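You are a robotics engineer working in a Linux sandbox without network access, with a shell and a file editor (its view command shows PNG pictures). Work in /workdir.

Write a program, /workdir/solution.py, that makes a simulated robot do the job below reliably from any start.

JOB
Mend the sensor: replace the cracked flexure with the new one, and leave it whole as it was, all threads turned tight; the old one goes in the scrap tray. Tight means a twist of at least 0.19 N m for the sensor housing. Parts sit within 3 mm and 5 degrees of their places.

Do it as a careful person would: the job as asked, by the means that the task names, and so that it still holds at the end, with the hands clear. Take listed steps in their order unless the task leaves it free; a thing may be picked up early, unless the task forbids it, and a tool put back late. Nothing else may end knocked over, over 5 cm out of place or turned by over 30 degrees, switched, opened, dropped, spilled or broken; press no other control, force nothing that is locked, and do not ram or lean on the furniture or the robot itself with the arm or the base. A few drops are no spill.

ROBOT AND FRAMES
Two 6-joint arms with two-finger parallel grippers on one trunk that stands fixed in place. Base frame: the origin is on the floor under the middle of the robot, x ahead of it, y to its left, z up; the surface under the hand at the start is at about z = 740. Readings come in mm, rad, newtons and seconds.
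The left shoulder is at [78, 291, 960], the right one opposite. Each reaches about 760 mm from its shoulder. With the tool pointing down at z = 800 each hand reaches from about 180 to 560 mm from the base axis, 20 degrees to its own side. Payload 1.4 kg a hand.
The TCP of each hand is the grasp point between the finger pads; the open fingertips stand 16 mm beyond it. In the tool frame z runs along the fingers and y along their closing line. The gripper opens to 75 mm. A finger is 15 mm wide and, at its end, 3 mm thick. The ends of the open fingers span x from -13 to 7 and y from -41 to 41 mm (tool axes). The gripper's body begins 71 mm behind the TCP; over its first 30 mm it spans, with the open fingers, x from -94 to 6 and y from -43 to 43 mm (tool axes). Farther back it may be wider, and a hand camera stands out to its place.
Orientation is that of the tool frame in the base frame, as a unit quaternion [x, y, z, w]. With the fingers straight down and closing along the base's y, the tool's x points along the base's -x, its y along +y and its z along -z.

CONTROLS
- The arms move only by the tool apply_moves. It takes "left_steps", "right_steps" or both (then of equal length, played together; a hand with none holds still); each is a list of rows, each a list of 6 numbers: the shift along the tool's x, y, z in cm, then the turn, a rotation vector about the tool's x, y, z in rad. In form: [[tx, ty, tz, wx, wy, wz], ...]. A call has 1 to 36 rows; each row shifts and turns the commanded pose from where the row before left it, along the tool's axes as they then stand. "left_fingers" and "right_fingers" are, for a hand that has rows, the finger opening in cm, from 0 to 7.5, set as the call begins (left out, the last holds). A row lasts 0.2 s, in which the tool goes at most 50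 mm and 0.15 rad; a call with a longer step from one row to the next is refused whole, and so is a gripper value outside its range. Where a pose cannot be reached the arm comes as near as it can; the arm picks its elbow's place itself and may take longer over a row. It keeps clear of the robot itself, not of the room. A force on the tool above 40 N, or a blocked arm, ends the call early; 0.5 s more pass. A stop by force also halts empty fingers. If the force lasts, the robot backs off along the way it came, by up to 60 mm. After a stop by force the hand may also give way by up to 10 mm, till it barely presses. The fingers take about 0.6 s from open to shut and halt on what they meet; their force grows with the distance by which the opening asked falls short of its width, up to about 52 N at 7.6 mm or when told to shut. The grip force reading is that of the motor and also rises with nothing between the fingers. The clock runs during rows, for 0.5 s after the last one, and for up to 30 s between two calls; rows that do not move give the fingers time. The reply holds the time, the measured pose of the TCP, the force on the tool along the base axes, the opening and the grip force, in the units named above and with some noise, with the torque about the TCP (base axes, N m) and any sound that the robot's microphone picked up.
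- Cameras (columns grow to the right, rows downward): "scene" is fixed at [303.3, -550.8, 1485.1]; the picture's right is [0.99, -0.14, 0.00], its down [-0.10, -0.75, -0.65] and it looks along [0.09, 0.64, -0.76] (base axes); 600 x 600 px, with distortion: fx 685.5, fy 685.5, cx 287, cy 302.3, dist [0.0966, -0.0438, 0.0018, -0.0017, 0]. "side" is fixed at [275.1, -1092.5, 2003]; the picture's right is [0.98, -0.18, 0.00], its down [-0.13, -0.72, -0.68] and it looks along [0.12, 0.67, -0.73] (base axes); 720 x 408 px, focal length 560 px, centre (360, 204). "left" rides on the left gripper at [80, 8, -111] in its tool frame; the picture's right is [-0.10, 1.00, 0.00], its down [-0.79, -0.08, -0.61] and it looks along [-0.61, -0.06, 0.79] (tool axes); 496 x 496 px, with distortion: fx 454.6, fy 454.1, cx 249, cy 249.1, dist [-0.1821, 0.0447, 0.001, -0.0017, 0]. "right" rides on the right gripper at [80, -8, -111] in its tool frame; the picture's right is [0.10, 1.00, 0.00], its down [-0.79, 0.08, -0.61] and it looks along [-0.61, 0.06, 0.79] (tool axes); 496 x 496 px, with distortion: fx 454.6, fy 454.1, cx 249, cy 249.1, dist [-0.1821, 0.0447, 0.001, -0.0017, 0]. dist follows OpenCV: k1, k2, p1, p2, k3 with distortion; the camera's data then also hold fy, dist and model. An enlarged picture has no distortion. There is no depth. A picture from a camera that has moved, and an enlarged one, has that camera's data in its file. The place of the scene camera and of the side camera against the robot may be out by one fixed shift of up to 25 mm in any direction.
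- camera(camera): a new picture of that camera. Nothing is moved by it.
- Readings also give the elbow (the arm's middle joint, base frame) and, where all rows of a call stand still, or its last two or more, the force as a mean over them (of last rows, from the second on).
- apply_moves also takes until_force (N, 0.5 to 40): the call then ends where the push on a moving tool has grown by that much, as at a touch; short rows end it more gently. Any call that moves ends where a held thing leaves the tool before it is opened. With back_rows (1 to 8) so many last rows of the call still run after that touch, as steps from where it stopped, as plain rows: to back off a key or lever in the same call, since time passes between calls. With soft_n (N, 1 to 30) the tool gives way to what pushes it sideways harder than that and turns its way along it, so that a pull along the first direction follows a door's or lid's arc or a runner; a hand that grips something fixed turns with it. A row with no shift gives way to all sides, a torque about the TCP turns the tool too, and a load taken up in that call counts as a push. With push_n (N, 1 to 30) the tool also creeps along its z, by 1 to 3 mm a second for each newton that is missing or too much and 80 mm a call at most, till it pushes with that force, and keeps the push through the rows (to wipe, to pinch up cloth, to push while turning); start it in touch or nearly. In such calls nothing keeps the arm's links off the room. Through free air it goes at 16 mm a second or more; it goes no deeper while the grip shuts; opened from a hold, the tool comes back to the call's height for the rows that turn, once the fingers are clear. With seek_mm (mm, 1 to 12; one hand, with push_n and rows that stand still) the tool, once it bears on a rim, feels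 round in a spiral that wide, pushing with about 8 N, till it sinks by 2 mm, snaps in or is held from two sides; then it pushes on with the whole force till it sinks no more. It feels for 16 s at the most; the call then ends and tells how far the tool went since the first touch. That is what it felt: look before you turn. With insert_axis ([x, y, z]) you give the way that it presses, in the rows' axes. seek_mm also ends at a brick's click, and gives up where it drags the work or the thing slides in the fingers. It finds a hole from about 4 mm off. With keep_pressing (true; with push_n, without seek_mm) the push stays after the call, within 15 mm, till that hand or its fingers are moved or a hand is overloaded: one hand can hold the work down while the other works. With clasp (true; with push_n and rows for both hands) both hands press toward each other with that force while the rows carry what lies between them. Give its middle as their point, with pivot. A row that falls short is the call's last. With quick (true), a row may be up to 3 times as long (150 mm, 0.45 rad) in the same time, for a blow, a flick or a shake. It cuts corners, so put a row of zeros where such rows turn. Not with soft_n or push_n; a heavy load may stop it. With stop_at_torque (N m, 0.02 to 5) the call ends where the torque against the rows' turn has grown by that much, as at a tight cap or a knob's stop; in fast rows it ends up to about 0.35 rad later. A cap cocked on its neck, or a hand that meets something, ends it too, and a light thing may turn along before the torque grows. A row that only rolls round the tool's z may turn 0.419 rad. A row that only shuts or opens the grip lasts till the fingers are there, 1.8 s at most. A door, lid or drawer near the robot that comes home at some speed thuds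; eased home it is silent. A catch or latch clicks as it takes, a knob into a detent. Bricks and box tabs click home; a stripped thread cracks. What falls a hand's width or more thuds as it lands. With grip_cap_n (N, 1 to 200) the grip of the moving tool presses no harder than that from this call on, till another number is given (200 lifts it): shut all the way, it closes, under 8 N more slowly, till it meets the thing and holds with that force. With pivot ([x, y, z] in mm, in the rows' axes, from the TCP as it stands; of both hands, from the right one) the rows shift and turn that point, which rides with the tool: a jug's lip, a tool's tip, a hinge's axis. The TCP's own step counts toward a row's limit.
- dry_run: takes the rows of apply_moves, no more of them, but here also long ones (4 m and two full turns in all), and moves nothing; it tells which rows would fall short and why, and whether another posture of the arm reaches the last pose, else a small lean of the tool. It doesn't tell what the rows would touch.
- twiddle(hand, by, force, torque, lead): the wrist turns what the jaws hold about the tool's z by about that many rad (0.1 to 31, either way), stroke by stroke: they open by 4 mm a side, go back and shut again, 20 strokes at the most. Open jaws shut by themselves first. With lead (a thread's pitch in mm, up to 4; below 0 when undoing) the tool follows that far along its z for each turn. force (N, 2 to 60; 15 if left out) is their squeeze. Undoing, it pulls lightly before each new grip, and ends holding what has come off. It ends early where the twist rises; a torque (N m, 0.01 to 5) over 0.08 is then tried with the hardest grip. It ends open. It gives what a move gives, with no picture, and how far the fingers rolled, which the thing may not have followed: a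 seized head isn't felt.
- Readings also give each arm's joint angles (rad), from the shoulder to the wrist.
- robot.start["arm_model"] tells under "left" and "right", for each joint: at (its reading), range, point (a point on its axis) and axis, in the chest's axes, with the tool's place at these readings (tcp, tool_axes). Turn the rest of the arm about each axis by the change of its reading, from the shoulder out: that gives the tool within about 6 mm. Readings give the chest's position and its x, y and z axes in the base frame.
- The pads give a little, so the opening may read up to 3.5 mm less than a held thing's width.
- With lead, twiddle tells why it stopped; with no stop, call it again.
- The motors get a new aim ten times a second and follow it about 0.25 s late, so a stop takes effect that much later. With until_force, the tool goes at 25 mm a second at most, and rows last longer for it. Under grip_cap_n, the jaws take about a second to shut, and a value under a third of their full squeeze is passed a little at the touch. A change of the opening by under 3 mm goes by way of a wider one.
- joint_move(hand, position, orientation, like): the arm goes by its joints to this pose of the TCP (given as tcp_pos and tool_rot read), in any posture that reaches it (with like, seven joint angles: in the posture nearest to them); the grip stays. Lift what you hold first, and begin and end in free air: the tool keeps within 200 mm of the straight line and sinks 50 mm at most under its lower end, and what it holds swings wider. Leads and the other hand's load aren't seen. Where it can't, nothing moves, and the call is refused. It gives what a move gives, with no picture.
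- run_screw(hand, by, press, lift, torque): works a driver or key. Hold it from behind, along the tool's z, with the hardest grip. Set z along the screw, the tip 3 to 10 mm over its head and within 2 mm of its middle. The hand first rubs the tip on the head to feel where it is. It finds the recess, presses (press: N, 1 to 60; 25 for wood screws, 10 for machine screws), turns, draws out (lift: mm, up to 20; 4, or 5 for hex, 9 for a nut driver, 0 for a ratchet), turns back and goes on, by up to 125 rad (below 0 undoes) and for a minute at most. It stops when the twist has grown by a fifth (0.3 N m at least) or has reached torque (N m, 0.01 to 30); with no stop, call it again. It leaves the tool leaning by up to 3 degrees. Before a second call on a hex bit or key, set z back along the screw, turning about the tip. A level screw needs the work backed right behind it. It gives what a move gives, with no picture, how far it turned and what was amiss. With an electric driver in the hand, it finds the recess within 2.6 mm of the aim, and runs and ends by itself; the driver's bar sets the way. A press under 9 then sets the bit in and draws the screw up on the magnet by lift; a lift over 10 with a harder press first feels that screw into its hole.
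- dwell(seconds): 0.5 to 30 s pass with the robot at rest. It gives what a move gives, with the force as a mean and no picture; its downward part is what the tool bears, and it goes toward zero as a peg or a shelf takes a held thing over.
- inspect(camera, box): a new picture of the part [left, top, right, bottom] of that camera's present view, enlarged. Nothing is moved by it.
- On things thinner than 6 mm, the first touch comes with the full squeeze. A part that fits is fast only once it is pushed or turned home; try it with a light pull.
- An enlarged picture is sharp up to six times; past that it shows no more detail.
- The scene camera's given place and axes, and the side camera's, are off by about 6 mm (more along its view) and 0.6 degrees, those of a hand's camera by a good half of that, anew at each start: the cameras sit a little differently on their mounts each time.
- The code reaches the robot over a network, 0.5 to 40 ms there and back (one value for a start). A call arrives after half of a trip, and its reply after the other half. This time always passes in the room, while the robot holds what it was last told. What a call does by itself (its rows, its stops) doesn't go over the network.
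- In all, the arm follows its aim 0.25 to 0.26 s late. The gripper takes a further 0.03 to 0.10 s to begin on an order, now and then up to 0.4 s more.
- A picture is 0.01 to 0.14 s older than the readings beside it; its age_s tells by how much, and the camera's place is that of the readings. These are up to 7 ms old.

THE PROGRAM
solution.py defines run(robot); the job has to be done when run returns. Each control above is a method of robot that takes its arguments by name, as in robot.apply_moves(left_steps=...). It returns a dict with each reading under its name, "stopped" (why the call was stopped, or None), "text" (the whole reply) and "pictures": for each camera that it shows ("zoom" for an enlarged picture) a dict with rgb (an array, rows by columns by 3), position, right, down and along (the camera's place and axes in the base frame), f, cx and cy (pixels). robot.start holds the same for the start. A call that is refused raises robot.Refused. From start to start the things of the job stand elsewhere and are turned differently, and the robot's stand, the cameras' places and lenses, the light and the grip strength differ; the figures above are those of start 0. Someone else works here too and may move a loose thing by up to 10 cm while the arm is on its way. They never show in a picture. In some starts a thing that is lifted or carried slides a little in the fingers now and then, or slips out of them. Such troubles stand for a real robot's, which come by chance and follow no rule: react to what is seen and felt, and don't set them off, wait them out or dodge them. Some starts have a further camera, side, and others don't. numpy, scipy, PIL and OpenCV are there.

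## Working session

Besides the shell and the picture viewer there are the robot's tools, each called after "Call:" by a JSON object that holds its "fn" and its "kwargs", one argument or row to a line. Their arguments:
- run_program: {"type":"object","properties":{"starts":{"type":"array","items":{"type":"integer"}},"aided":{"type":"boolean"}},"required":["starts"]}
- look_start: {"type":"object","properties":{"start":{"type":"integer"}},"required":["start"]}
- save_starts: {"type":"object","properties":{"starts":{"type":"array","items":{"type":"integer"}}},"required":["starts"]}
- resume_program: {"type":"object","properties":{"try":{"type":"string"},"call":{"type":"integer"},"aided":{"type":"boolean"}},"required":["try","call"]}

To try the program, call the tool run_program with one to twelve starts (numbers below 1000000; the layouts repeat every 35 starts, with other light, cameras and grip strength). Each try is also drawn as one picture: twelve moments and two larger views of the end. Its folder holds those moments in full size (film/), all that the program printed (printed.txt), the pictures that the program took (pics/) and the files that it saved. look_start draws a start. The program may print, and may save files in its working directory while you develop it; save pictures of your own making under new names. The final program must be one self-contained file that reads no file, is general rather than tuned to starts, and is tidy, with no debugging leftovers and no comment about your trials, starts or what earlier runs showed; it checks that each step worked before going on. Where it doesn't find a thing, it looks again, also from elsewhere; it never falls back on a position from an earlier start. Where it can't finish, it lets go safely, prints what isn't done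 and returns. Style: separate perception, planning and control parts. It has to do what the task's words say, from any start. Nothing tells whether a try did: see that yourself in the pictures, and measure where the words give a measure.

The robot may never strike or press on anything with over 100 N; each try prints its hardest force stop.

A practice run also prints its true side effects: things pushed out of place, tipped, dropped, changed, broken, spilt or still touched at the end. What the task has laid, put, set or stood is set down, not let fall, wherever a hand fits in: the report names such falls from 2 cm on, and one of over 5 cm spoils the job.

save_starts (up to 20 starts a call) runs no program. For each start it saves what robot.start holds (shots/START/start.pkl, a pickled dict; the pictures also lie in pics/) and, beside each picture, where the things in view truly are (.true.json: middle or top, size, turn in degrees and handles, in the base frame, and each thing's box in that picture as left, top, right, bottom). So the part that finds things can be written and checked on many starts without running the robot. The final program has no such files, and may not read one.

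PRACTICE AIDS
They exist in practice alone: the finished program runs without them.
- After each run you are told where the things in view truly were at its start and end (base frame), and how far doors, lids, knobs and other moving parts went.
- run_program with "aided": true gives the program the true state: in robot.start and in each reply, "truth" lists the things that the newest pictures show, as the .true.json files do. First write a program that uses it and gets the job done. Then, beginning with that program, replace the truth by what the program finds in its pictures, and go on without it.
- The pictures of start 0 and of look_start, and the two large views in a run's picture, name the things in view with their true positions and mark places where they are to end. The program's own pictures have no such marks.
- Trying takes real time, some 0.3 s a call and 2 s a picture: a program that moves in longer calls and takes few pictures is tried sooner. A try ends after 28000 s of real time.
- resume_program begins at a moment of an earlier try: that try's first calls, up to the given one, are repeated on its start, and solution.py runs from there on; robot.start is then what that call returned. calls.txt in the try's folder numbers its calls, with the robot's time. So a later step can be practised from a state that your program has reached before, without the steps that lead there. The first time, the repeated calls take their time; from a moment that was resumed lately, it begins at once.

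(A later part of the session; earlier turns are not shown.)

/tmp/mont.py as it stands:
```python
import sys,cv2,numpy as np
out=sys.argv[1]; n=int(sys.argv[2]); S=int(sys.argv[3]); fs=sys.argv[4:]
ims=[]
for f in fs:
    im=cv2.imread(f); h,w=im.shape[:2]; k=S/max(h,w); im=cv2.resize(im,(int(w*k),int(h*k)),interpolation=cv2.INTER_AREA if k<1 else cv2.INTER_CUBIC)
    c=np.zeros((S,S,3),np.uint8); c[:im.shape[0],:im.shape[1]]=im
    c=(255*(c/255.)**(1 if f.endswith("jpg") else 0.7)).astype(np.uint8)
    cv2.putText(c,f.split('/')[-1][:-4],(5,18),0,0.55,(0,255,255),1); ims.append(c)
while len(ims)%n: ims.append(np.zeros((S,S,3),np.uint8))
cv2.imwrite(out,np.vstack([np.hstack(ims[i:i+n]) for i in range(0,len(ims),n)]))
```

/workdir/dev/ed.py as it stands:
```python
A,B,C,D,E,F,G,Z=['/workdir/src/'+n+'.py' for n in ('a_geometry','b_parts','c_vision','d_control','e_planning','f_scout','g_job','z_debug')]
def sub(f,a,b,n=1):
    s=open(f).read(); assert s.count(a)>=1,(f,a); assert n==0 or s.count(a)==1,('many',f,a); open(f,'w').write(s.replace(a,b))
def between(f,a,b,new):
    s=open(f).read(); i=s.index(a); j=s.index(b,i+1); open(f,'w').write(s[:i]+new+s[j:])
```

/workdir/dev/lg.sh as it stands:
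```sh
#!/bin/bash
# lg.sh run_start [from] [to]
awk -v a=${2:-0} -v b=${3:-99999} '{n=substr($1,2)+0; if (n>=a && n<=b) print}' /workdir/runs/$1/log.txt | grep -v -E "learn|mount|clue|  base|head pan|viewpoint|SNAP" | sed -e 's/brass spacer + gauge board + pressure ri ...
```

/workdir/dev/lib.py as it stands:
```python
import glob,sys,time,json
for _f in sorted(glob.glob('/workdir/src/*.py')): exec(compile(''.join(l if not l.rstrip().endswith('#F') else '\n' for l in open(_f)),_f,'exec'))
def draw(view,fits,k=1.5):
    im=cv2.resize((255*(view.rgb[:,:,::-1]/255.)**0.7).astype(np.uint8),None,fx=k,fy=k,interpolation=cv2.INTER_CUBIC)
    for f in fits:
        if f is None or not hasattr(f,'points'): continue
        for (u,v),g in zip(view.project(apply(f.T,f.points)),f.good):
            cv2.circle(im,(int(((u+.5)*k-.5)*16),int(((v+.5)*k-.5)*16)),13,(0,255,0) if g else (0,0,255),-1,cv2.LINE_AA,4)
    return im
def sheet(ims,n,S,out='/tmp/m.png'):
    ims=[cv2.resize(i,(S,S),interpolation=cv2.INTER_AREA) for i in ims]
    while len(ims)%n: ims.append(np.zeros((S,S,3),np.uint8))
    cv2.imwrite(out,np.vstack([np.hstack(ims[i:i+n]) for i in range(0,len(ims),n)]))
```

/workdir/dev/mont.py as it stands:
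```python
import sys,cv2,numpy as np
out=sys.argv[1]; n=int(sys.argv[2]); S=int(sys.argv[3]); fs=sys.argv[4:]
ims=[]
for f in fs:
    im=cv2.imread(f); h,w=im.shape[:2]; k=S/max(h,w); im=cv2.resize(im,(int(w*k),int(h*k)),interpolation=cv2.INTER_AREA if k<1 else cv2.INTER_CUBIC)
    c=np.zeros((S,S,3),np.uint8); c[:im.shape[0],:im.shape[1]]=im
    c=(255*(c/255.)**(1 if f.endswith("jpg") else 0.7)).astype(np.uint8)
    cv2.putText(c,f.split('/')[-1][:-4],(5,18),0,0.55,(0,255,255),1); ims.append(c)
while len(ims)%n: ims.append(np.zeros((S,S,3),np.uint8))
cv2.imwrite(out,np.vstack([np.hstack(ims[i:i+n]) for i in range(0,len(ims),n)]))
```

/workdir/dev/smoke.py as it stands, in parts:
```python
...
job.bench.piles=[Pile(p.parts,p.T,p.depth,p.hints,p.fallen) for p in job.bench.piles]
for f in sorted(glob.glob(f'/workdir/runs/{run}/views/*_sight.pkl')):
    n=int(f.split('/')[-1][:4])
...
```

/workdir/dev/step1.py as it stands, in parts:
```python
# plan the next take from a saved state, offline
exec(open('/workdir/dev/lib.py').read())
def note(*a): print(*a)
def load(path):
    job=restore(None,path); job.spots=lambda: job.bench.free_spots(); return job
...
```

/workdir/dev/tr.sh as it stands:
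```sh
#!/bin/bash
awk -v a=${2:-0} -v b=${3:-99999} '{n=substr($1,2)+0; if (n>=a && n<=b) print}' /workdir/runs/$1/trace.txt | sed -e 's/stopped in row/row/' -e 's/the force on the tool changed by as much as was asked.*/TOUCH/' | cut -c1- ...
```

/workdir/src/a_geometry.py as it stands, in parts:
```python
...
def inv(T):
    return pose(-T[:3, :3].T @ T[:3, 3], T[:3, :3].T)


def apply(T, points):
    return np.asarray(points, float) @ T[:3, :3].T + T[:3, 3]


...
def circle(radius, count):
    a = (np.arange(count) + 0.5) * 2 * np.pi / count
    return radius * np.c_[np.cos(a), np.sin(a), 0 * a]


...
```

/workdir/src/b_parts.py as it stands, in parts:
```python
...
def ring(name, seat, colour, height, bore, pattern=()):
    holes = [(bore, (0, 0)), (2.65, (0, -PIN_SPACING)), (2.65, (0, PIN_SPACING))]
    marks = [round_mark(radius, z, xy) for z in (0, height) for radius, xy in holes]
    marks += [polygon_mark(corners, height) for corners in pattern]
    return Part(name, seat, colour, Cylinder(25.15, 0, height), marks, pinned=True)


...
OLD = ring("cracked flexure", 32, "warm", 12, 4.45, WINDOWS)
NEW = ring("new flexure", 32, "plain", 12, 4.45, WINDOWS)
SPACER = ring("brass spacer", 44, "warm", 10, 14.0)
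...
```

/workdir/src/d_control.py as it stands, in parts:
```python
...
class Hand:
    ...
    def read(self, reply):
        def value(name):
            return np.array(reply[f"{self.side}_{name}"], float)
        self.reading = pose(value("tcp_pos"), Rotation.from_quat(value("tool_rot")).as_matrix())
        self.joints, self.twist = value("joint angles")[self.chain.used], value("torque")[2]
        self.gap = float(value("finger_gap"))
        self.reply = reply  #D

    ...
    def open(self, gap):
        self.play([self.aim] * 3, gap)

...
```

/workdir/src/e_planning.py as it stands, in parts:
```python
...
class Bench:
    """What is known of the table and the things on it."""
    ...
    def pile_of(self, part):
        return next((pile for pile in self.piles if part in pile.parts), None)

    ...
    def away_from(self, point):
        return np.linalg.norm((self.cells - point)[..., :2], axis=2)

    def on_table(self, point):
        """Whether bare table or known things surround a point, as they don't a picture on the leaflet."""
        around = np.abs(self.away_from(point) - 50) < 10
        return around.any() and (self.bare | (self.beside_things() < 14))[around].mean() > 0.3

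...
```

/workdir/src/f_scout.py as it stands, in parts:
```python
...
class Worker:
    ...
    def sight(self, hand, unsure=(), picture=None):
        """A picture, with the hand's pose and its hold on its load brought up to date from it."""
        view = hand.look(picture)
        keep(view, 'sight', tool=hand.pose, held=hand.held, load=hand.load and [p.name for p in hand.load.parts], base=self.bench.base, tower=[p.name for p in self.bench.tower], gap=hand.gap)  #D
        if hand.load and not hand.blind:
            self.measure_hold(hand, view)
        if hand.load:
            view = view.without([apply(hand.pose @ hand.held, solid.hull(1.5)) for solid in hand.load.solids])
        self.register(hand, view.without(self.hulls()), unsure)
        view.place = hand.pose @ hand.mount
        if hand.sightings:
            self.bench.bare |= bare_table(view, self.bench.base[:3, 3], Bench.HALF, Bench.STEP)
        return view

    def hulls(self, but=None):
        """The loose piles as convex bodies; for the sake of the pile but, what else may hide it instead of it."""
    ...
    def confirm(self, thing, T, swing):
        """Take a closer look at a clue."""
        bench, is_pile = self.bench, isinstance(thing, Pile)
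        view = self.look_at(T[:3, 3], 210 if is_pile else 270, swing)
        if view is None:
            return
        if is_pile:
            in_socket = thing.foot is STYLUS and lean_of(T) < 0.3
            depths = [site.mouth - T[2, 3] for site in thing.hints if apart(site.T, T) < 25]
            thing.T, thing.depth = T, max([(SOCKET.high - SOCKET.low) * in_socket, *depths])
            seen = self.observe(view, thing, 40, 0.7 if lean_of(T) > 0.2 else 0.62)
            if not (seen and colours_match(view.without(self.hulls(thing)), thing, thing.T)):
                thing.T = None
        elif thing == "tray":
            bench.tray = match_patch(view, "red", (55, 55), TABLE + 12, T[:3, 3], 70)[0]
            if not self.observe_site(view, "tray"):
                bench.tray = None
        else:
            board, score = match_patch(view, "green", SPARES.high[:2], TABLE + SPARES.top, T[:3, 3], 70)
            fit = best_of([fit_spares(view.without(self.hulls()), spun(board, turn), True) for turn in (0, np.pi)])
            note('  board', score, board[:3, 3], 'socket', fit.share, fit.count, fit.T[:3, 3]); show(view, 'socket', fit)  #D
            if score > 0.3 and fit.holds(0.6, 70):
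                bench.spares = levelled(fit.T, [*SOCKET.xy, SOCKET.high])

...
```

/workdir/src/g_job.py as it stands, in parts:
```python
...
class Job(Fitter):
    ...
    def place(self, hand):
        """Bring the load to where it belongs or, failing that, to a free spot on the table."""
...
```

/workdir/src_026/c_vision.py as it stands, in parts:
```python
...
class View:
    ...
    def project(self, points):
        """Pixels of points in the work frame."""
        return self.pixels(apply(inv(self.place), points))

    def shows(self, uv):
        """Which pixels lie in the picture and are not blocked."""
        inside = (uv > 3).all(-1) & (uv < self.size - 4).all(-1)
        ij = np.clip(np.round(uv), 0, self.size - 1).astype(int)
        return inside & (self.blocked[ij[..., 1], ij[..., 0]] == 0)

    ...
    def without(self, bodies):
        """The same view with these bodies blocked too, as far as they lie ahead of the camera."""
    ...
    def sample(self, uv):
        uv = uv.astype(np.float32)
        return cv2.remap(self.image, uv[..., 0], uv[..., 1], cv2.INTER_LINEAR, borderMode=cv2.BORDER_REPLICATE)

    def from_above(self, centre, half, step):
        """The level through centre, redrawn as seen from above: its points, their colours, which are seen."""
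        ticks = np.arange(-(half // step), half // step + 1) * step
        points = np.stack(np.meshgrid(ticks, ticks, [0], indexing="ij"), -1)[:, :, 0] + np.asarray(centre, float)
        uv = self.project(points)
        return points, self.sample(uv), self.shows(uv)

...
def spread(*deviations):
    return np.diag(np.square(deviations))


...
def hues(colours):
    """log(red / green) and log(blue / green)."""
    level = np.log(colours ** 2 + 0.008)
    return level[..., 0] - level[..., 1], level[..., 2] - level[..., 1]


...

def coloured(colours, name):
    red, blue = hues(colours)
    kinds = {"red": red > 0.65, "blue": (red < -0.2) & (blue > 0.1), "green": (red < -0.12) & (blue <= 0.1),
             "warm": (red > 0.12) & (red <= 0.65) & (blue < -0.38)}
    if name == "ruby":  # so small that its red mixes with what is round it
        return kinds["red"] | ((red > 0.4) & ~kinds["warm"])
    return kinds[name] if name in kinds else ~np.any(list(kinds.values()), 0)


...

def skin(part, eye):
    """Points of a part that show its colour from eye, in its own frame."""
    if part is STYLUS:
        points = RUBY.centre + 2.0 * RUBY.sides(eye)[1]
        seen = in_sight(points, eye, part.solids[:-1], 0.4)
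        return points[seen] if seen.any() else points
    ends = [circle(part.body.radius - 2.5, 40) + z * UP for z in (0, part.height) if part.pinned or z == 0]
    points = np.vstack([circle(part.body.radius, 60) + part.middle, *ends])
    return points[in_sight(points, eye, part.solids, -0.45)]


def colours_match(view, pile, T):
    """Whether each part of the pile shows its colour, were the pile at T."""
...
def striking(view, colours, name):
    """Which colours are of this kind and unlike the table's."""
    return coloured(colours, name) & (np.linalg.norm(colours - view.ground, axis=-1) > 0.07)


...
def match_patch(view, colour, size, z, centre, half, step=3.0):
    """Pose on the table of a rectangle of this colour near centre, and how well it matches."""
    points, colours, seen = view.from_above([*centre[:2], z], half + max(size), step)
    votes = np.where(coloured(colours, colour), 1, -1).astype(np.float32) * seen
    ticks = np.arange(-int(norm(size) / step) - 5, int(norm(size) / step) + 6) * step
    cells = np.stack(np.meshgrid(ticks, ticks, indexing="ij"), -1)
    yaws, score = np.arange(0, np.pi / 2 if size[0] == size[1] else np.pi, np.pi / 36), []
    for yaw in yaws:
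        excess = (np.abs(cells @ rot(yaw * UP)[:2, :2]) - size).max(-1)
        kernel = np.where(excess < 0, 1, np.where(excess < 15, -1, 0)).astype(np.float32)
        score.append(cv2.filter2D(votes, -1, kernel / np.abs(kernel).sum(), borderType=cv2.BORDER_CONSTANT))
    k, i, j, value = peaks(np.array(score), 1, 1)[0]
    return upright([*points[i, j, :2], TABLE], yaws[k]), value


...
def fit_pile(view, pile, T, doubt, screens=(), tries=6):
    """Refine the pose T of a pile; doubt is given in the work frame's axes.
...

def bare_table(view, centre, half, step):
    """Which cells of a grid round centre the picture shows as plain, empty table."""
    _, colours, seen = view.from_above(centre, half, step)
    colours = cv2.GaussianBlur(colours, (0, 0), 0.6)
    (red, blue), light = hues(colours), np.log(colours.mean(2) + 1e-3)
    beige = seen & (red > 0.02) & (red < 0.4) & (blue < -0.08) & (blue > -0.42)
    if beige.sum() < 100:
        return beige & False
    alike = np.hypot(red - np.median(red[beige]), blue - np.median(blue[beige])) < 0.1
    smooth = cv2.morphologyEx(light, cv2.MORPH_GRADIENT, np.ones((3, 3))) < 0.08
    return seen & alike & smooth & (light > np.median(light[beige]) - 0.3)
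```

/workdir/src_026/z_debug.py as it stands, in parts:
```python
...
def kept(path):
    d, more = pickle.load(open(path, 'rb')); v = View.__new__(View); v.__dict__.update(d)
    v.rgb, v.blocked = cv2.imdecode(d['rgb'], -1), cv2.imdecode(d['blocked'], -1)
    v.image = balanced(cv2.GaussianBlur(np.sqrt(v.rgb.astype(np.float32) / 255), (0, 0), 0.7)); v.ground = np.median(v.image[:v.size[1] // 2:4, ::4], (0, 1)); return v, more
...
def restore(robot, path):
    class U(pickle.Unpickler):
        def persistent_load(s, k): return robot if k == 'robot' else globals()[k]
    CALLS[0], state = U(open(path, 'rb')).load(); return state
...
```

```bash
cd /workdir; W=260 dev/lg.sh 028_start33 133 160; dev/tr.sh 028_start33 138 150; ls runs/028_start33/dbg | awk -F_ '$1>=140 && $1<=155' | tr '\n' ' '; ls runs/028_start33/film; python - <<'E'
import json,glob
for f in glob.glob('/workdir/shots/33/pics/*scene.true.json'):
    for t in json.load(open(f))['things']: print(t['name'],t.get('centre'),t.get('size'),t.get('yaw'),t.get('tilt'))
E
```

```text
[135] hold OLD 0.87 193 [ 0.01 -0.06 -0.24 0.34 -0.02 0.14]
[135] === STEP [] [('NEW', ([596.4, 96.6, 744.1])), ('stylus', ([ 382. , -122.7, 749.9])), ('housing', ([454.1, 162.7, 740.5])), ('STACK', ([253.2, 71.5, 741.1]))] ['OLD', None]
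[135] site OLD 0.83 ('tray', ([318.46, 222.75, 741.43]), (3.316125578789226))
[138] hold OLD 0.97 216 [-0.01 -0.08 0.18 -0.42 -0.53 -0.22]
[138] site tray 0.99 72 [-0.2 2.47 2.86 0.83 0.41 0.79]
[140] lowered 0.09 [-0.71 2.02 0.09 0.24 0.09 0.64]
[143] observe OLD 0.96 243 [ 0.15 -0.32 -0.24 1.56 -0.34 0.4 ] TRUTH [324.0, 223.0, 750.0] yaw 118.0 tilt 0 mine [317.6 226.8 750.1] yaw -150 lean 1.8
[143] === STEP [] [('NEW', ([596.4, 96.6, 744.1])), ('stylus', ([ 382. , -122.7, 749.9])), ('housing', ([454.1, 162.7, 740.5])), ('STACK', ([253.2, 71.5, 741.1])), ('OLD', ([317.6, 227. , 744.2]))] [None, None]
[143] grasp NEW 13.18 left 31.51
[145] !!! TROUBLE the left hand was stopped: stopped in row 23 (left hand): the force on the tool passed its limit at 40 N (the readings are from after the stop); the commanded pose is now the measured one
[145] === STEP [] [('NEW', ([596.4, 96.6, 744.1])), ('stylus', ([ 382. , -122.7, 749.9])), ('housing', ([454.1, 162.7, 740.5])), ('STACK', ([253.2, 71.5, 741.1])), ('OLD', ([317.6, 227. , 744.2]))] [None, None]
[145] grasp NEW 13.18 left 31.51
[148] observe NEW 0.52 131 [ -5.78 2.95 -0.2 5.23 -4.53 -73.76] TRUTH [226.0, -25.0, 746.0] yaw 19.0 tilt 0 mine [589.9 99.6 749.9] yaw -89 lean 7.1
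[148] !!! TROUBLE the NEW is not where it was
[148] === STEP [] [('stylus', ([ 382. , -122.7, 749.9])), ('housing', ([454.1, 162.7, 740.5])), ('STACK', ([253.2, 71.5, 741.1])), ('OLD', ([317.6, 227. , 744.2])), ('NEW', None)] [None, None]
[157] observe NEW 0.93 233 [-3.45 3.75 3.39 1.29 0.73 -0.22] TRUTH [226.0, -25.0, 746.0] yaw 19.0 tilt 0 mine [223.2 -25. 747.3] yaw -69 lean 0.9
[157] === STEP [] [('stylus', ([ 382. , -122.7, 749.9])), ('housing', ([454.1, 162.7, 740.5])), ('STACK', ([253.2, 71.5, 741.1])), ('OLD', ([317.6, 227. , 744.2])), ('NEW', ([223.1, -24.9, 741.3]))] [None, None]
[157] grasp NEW 2.05 left 40.11
[160] observe NEW 0.82 209 [ 3.36 -1.84 -1.56 -1.18 0.32 -1.31] TRUTH [226.0, -25.0, 746.0] yaw 19.0 tilt 0 mine [226.6 -26.7 745.7] yaw -70 lean 1.2
[139 266s] l n=4  p=[316.6 225.6 800.3] lag=[-1.4  1.7  1.4  0.8  0.2 -0.1] yaw=70 F=[-2.1, -0.6, -0.1] T=[0.02, -0.02, 0.01] gap=49.3  
[140 270s] l n=17 l_force=8 p=[316.6 225.3 766. ] lag=[-1.5  1.6 12.2  0.8  0.2 -0.2] yaw=70 F=[0.0, 0.9, 1.1] T=[0.06, -0.01, -0.02] gap=49.4 row 15 (left hand): TOUCH
[141 271s] l n=3 fingers=6.6 p=[315.2 225.5 765.7] lag=[-2.9  1.7 -0.4  0.7  0.2 -0.1] yaw=70 F=[2.0, -0.3, -1.0] T=[0.01, 0.04, 0.01] gap=66.4  
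[142 273s] l n=4  p=[311.1 218.7 809.9] lag=[-1.7  0.8  0.1  0.5  0.3 -0.5] yaw=70 F=[-0.5, 0.7, -2.4] T=[0.0, -0.04, -0.03] gap=66.4  
[145 279s] l n=23 fingers=6.6 p=[564.1 117.9 845.5] lag=[ 5.8 -3.1 21.4  0.3 -2.4 -0.3] yaw=-35 F=[-2.4, 0.9, -2.1] T=[0.0, -0.06, 0.01] gap=66.4 row 23 (left hand): the force on the tool passed its limit at 40 N (the readings are
[147 282s] l n=11 fingers=6.6 p=[562.9 121.2 830.7] lag=[ 4.6 -0.   6.6 -0.1 -1.3  0. ] yaw=-35 F=[-0.2, 0.2, 4.5] T=[0.05, -0.1, 0.0] gap=66.2  
[150 287s] l n=12 fingers=7.5 p=[475.1 148.6 903.2] lag=[-0.7  0.2 -2.3 -0.1  1.1 -0.4] yaw=-21 F=[-3.2, 2.4, 0.1] T=[0.0, -0.01, -0.06] gap=75.0  
0143_062_nobase.jpg 0143_063_observe.jpg 0148_064_nobase.jpg 0148_065_observe.jpg 0151_066_nobase.jpg 0151_067_clue.jpg 0154_068_base.jpg 0154_069_clue.jpg 00_0s.png
01_41s.png
02_77s.png
03_106s.png
04_140s.png
05_173s.png
06_243s.png
07_329s.png
08_422s.png
09_475s.png
10_529s.png
11_572s.png
new flexure [226.0, -25.0, 746.0] [50.0, 50.0, 12.0] 19.0 0
stylus [375.0, 40.0, 821.0] [18.0, 18.0, 91.0] -90.0 0
sensor housing [375.0, 40.0, 793.0] [58.0, 58.0, 58.0] -90.0 0
scrap tray None [104.0, 104.0] -73.0 None
ring light [380.0, -282.0, 752.0] [54.0, 54.0, 12.0] -90.0 0
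camera [465.0, -282.0, 766.0] [42.0, 42.0, 40.0] -90.0 0
long lens [465.0, -360.0, 774.0] [34.0, 34.0, 55.0] -90.0 0
lens cap [385.0, -362.0, 752.0] [41.0, 41.0, 12.0] -90.0 0
grey projector board [340.0, -320.0, 748.0] [150.0, 330.0, 16.0] -90.0 0
spacer [310.0, -365.0, 761.0] [18.0, 18.0, 30.0] -90.0 0
diffuser ring [292.0, -282.0, 751.0] [54.0, 54.0, 10.0] -90.0 0
knurled nut [255.0, -365.0, 754.0] [27.0, 27.0, 16.0] -90.0 0
pattern projector [210.0, -275.0, 771.0] [28.0, 42.0, 50.0] -90.0 0
green spares board [335.0, -125.0, 758.0] [90.0, 170.0, 36.0] -90.0 0
marker ball [200.0, -340.0, 761.0] [19.0, 19.0, 30.0] -90.0 0
scrap tray [324.0, 220.0, 752.0] [110.0, 110.0, 25.0] -73.0 0
```

```bash
cd /workdir; grep -E "clue|observe|STEP" runs/028_start33/log.txt | head -20 | cut -c1-200; ls runs/028_start33/dbg | head -30 | tr '\n' ' '; python - <<'E'
import json,glob
for k in range(35):
    th={}
    for f in glob.glob(f'/workdir/shots/{k}/pics/*.true.json'):
        for t in json.load(open(f))['things']:
            if 'centre' in t: th[t['name']]=t
    h=th['sensor housing']['centre']; l=th.get('force sensor leaflet'); n=th.get('new flexure'); t=th.get('scrap tray')
    r=lambda t: t and [t['centre'][0]-h[0],t['centre'][1]-h[1]]
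    print(k,h[:2],'leaf',r(l),l and l['yaw'],'new',r(n),'tray',r(t))
E
```

```text
[0 0s 15]   clue new flexure 0.43 [564.99 105.55 738.97]
[0 0s 15]   clue tray 0.79 [321.69 224.64 740.  ]
[0 0s 15]   clue spares 0.19 [ 339.69 -117.36  740.  ]
[0 0s 16] === STEP ['cracked flexure', 'brass spacer', 'gauge board', 'pressure ring', 'housing', 'stylus'] [('new flexure', None)] [None, None]
[5 15s 40]   clue new flexure 0.40 [396.21  77.09 744.55]
[5 15s 40]   clue tray 0.15 [ 421.73 -223.65  740.  ]
[5 15s 41]   clue spares 0.32 [ 340.73 -115.65  740.  ]
[8 22s 60]   clue new flexure 0.40 [574.03 108.83 744.94]
[8 22s 60]   clue tray 0.21 [323.22 222.85 740.  ]
[8 22s 61]   clue spares 0.29 [ 338.22 -119.15  740.  ]
[11 30s 74]   clue new flexure 0.72 [226.23 -27.3  740.11]
[11 30s 75]   clue tray 0.14 [ 207.31 -133.3   740.  ]
[11 30s 75]   clue spares 0.81 [ 342.31 -124.3   740.  ]
[14 36s 92]   clue new flexure 0.48 [580.61 100.67 741.92]
[14 36s 92]   clue tray 0.14 [741.27 -60.59 740.  ]
[14 36s 93]   clue spares 0.16 [774.27 -75.59 740.  ]
[14 36s 99]   observe new flexure 0.71 182 [ 31.46  -8.91   5.18  -3.12 -10.84  62.66] TRUTH [226.0, -25.0, 746.0] yaw 19.0 tilt 0 mine [596.2  96.6 750.1] yaw -15 lean 2.0
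[17 44s 114]   clue tray 0.81 [322.38 221.24 740.  ]
[17 44s 114]   clue spares 0.14 [427.38  41.24 740.  ]
[20 48s 123]   clue spares 0.88 [ 339.74 -124.17  740.  ]
0000_001_find.jpg 0000_002_find.jpg 0000_003_base.jpg 0000_004_clue.jpg 0000_005_nobase.jpg 0005_006_base.jpg 0005_007_clue.jpg 0008_008_base.jpg 0008_009_clue.jpg 0011_010_base.jpg 0011_011_clue.jpg 0014_012_nobase.jpg 0014_013_clue.jpg 0014_014_observe.jpg 0017_015_base.jpg 0017_016_tray.jpg 0020_017_nobase.jpg 0020_018_socket.jpg 0023_019_base.jpg 0025_020_base.jpg 0027_021_base.jpg 0030_022_held.jpg 0030_023_base.jpg 0033_024_held.jpg 0033_025_nobase.jpg 0033_026_spares.jpg 0035_027_held.jpg 0035_028_nobase.jpg 0035_029_spares.jpg 0042_030_nobase.jpg 0 [375.0, 40.0] leaf None None new [-63.0, -235.0] tray [6.0, 187.0]
1 [375.0, -10.0] leaf None None new [-153.0, -176.0] tray [54.0, 159.0]
2 [475.0, -10.0] leaf None None new [-135.0, -34.0] tray [63.0, 137.0]
3 [375.0, 40.0] leaf None None new [-121.0, -4.0] tray [59.0, 206.0]
4 [425.0, 140.0] leaf None None new [-141.0, -34.0] tray None
5 [375.0, 40.0] leaf None None new [-53.0, 148.0] tray [66.0, 155.0]
6 [425.0, -10.0] leaf None None new [-142.0, -74.0] tray [61.0, 177.0]
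7 [375.0, 90.0] leaf None None new [-91.0, -25.0] tray None
8 [475.0, -10.0] leaf None None new [-112.0, -14.0] tray [52.0, 157.0]
9 [375.0, 90.0] leaf None None new [87.0, -70.0] tray None
10 [375.0, 40.0] leaf [272.0, 98.0] -95.0 new [93.0, -104.0] tray [18.0, 153.0]
11 [425.0, 90.0] leaf None None new [-53.0, -186.0] tray None
12 [475.0, -10.0] leaf None None new [-90.0, -89.0] tray [6.0, 216.0]
13 [425.0, 140.0] leaf None None new [-167.0, 72.0] tray None
14 [425.0, 90.0] leaf None None new [-116.0, 6.0] tray [11.0, 154.0]
15 [375.0, -10.0] leaf [286.0, 109.0] -99.0 new [-153.0, -136.0] tray [17.0, 201.0]
16 [425.0, -10.0] leaf None None new [-171.0, -223.0] tray [59.0, 179.0]
17 [475.0, -10.0] leaf None None new [-42.0, -146.0] tray [41.0, 216.0]
18 [375.0, -10.0] leaf [263.0, 80.0] -92.0 new [-132.0, -54.0] tray [41.0, 185.0]
19 [375.0, 90.0] leaf None None new [-173.0, -219.0] tray [74.0, 182.0]
20 [375.0, 40.0] leaf None None new [120.0, 0.0] tray [98.0, 141.0]
21 [375.0, 90.0] leaf None None new [-102.0, -33.0] tray None
22 [375.0, -10.0] leaf None None new [160.0, -81.0] tray [131.0, 64.0]
23 [475.0, 90.0] leaf None None new [-175.0, -231.0] tray [54.0, 148.0]
24 [541.0, -202.0] leaf None None new [-115.0, 106.0] tray None
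25 [375.0, 140.0] leaf None None new [84.0, -107.0] tray None
26 [475.0, 90.0] leaf None None new [-37.0, -101.0] tray [44.0, 175.0]
27 [375.0, -10.0] leaf None None new [9.0, -175.0] tray [57.0, 199.0]
28 [475.0, 90.0] leaf None None new [108.0, 32.0] tray None
29 [475.0, -10.0] leaf None None new [40.0, -146.0] tray [42.0, 167.0]
30 [475.0, 140.0] leaf None None new [-31.0, -241.0] tray None
31 [375.0, -10.0] leaf [288.0, 86.0] -95.0 new [43.0, -171.0] tray [84.0, 157.0]
32 [425.0, 40.0] leaf None None new [-123.0, -54.0] tray [15.0, 179.0]
33 [375.0, 40.0] leaf None None new [-149.0, -65.0] tray [-51.0, 180.0]
34 [425.0, -10.0] leaf [274.0, 99.0] -97.0 new [28.0, -177.0] tray [20.0, 196.0]
```

```bash
cd /workdir; python dev/mont.py /tmp/m.png 2 700 runs/028_start33/dbg/{0000_004_clue,0011_011_clue,0014_014_observe,0148_065_observe}.jpg
```

```text
(no output)
```

View /tmp/m.png

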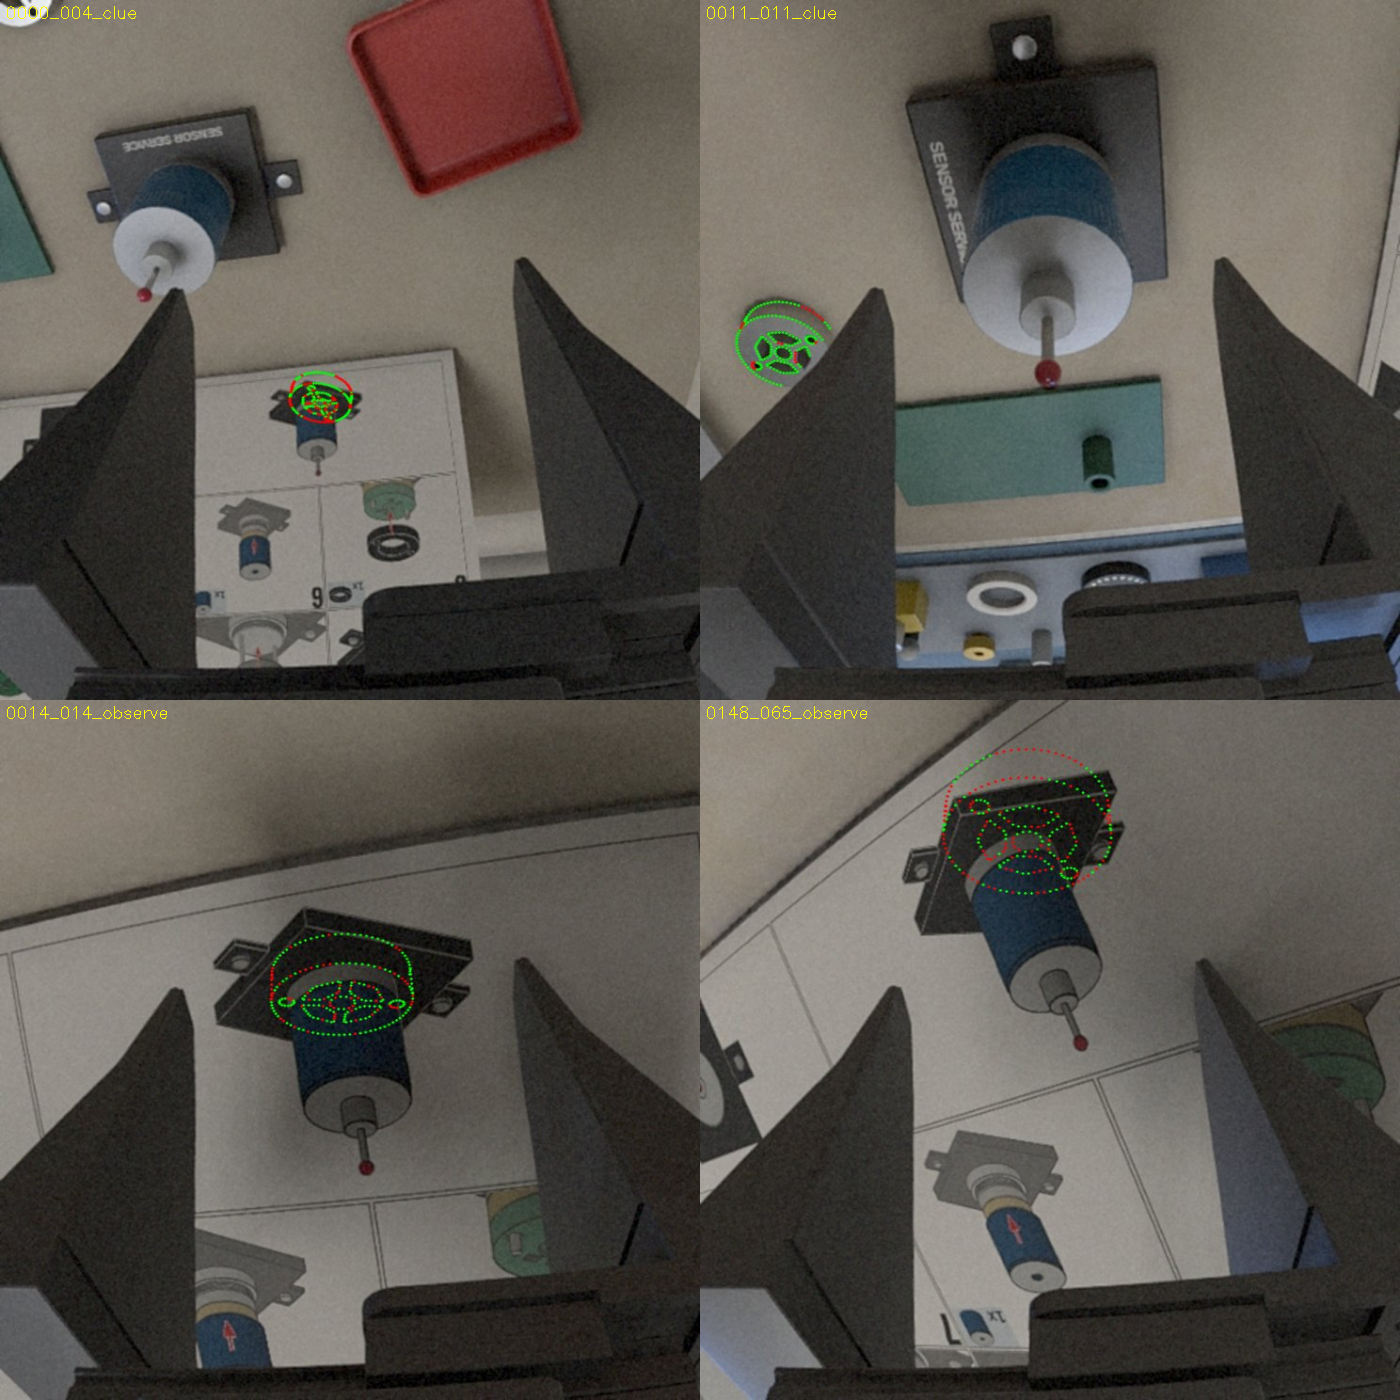

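```bash
cd /workdir; cat > dev/bright.py <<'E'
exec(open('/workdir/dev/lib.py').read())
def note(*a): pass
import re
def ratio(view,part,T):
    eye=apply(inv(T),view.place[:3,3]); uv=view.project(apply(T,skin(part,eye))); uv=uv[view.shows(uv)]
    if len(uv)<10: return np.nan
    l=view.sample(uv[None])[0].mean(1)/view.ground.mean()
    return np.percentile(l,[50,75])
for d in sorted(glob.glob('/workdir/runs/02[68]_start*')):
    sts=sorted(int(os.path.basename(f)[:-4]) for f in glob.glob(d+'/states/*.pkl'))
    out=[]
    for f in sorted(glob.glob(d+'/views/*_sight.pkl')):
        n=int(os.path.basename(f)[:4]); later=[s for s in sts if s>=n]
        if not later or n>200: continue
        try: job=restore(None,f'{d}/states/{sts[max(0,sts.index(later[0])-1)] if n>40 else later[0]}.pkl')
        except Exception as e: break
        p=job.bench.pile_of(NEW)
        if p is None or p.T is None: continue
        v,m=kept(f)
        if v.shows(v.project(apply(p.T,circle(25,12)))).mean()<0.8: continue
        fit=fit_pile(v,p,p.T,spread(5,5,5,.05,.05,.1),tries=0)
        if fit.share>0.8 and fit.count>100: out.append(ratio(v,NEW,fit.T))
    if out: print(d[-11:],len(out),np.min(out,0),np.max(out,0))
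v,m=kept('/workdir/runs/028_start33/views/0014_sight.pkl'); job=restore(None,'/workdir/runs/028_start33/states/143.pkl')
print('false',ratio(v,NEW,job.bench.pile_of(NEW).T), job.bench.on_table(job.bench.pile_of(NEW).T[:3,3]))
b=job.bench; around=np.abs(b.away_from(job.bench.pile_of(NEW).T[:3,3])-50)<10; print(b.bare[around].mean())
cv2.imwrite('/tmp/m.png',cv2.resize(b.bare[::-1,::-1].astype(np.uint8)*255,None,fx=4,fy=4,interpolation=0))
E
time python dev/bright.py
```

```text
026_start20 7 [0.93 0.95] [1.39 1.42]
026_start21 11 [0.87 0.96] [1.38 1.81]
026_start22 15 [0.88 0.95] [1.26 1.33]
026_start23 6 [0.87 0.94] [1.7  1.86]
026_start25 18 [0.85 0.99] [1.54 1.55]
026_start26 7 [0.93 1.21] [1.43 1.52]
026_start27 5 [0.97 1.02] [1.09 1.16]
026_start28 2 [1.08 1.14] [1.16 1.2 ]
026_start30 9 [1.21 1.28] [1.83 2.26]
026_start31 7 [0.87 1.05] [1.48 1.61]
028_start16 8 [1.05 1.22] [1.91 2.19]
/028_start2 5 [0.96 1.01] [1.19 1.29]
028_start22 12 [0.9  0.95] [1.19 1.22]
028_start24 6 [0.96 1.  ] [1.07 1.11]
028_start27 6 [0.96 1.03] [1.31 1.34]
028_start28 10 [1.   1.02] [1.5  1.54]
028_start29 5 [0.89 1.01] [1.08 1.59]
028_start32 4 [0.8  0.87] [1.26 1.32]
028_start33 3 [0.94 0.98] [1.06 1.18]
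028_start36 2 [0.82 0.9 ] [1.22 1.27]
028_start59 4 [0.99 1.03] [1.09 1.13]
false [0.38 0.44] True
0.8744939271255061
real	1m10.828s
user	0m35.645s
sys	0m3.139s
```

View /tmp/m.png

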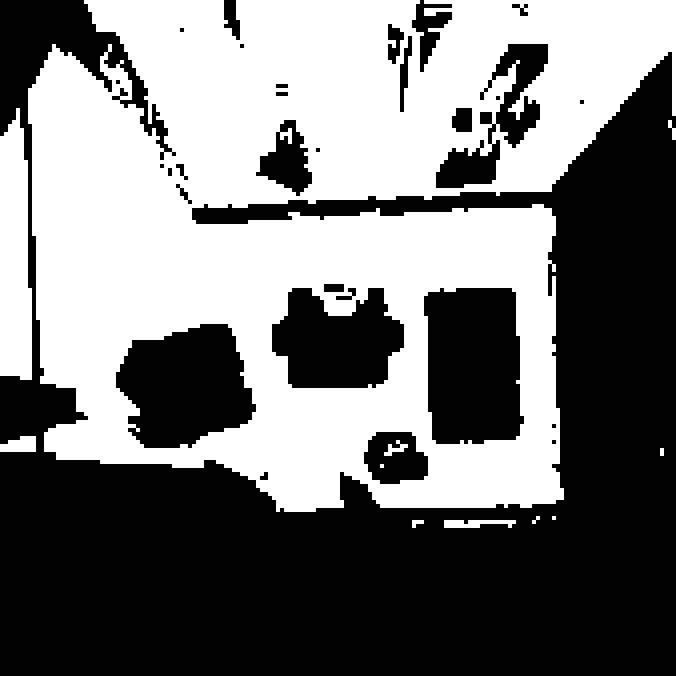

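```bash
cd /workdir; cat > /tmp/e.py <<'E'
exec(open('/workdir/dev/ed.py').read())
between(C,'''def coloured(colours, name):''','''def skin(''','''def coloured(view, colours, name):
    """Which colours from the view are of this kind."""
    red, blue = hues(colours)
    kinds = {"red": red > 0.65, "blue": (red < -0.2) & (blue > 0.1), "green": (red < -0.12) & (blue <= 0.1),
             "warm": (red > 0.12) & (red <= 0.65) & (blue < -0.38)}
    kinds["plain"] = ~np.any(list(kinds.values()), 0)
    kinds["pale"] = kinds["plain"] & (colours.mean(-1) > 0.6 * view.ground.mean())
    kinds["ruby"] = kinds["red"] | ((red > 0.4) & ~kinds["warm"])  # so small that it mixes with what is round it
    return kinds[name]


def colour_share(view, points, name):
    uv = view.project(points)
    uv = uv[view.shows(uv)]
    return coloured(view, view.sample(uv[None])[0], name).mean() if len(uv) > 3 else np.nan


''')
sub(C,"return coloured(colours, name) & (np","return coloured(view, colours, name) & (np")
sub(C,"np.where(coloured(colours, colour), 1, -1)","np.where(coloured(view, colours, colour), 1, -1)")
sub(B,'NEW = ring("new flexure", 32, "plain"','NEW = ring("new flexure", 32, "pale"')
sub(C,'''def bare_table(view, centre, half, step):
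    """Which cells of a grid round centre the picture shows as plain, empty table."""
    _, colours, seen = view.from_above(centre, half, step)
''','''def bare_table(view, base, half, step):
    """Which cells of a grid round the base the picture shows as plain, empty table.

    Plain patches that lie wholly far behind the base belong to the leaflet.
    """
    points, colours, seen = view.from_above(base[:3, 3], half, step)
''')
sub(C,'''    return seen & alike & smooth & (light > np.median(light[beige]) - 0.3)
''','''    plain = seen & alike & smooth & (light > np.median(light[beige]) - 0.3)
    patches = cv2.connectedComponents(plain.astype(np.uint8), connectivity=4)[1]
    return np.isin(patches, patches[plain & (apply(inv(base), points)[..., 0] < 140)])
''')
sub(F,"bare_table(view, self.bench.base[:3, 3], Bench.HALF","bare_table(view, self.bench.base, Bench.HALF")
sub(F,'''            if not (seen and colours_match(view.without(self.hulls(thing)), thing, thing.T)):
''','''            seen = seen and colours_match(view.without(self.hulls(thing)), thing, thing.T)
            if not (seen and bench.on_table(thing.T[:3, 3])):
''')
E
python /tmp/e.py; cat > dev/bare.py <<'E'
exec(open('/workdir/dev/lib.py').read())
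def note(*a): pass
ims=[]
for d in sys.argv[1:]:
    sts=sorted(int(os.path.basename(f)[:-4]) for f in glob.glob(d+'/states/*.pkl'))
    job=restore(None,f'{d}/states/{sts[min(6,len(sts)-1)]}.pkl'); b=job.bench; old=b.bare.copy(); b.bare[:]=False
    for f in sorted(glob.glob(d+'/views/*_sight.pkl')):
        if int(os.path.basename(f)[:4])>sts[min(6,len(sts)-1)]: break
        v,m=kept(f); b.bare|=bare_table(v,b.base,Bench.HALF,Bench.STEP)
    im=np.dstack([b.bare*255,b.bare*255,old*255]).astype(np.uint8)[::-1,::-1].copy(); cv2.putText(im,d[-7:],(5,160),0,0.5,(0,255,0)); ims.append(im)
sheet(ims,4,338)
E
python dev/bare.py runs/028_start*
```

```text
(no output)
```

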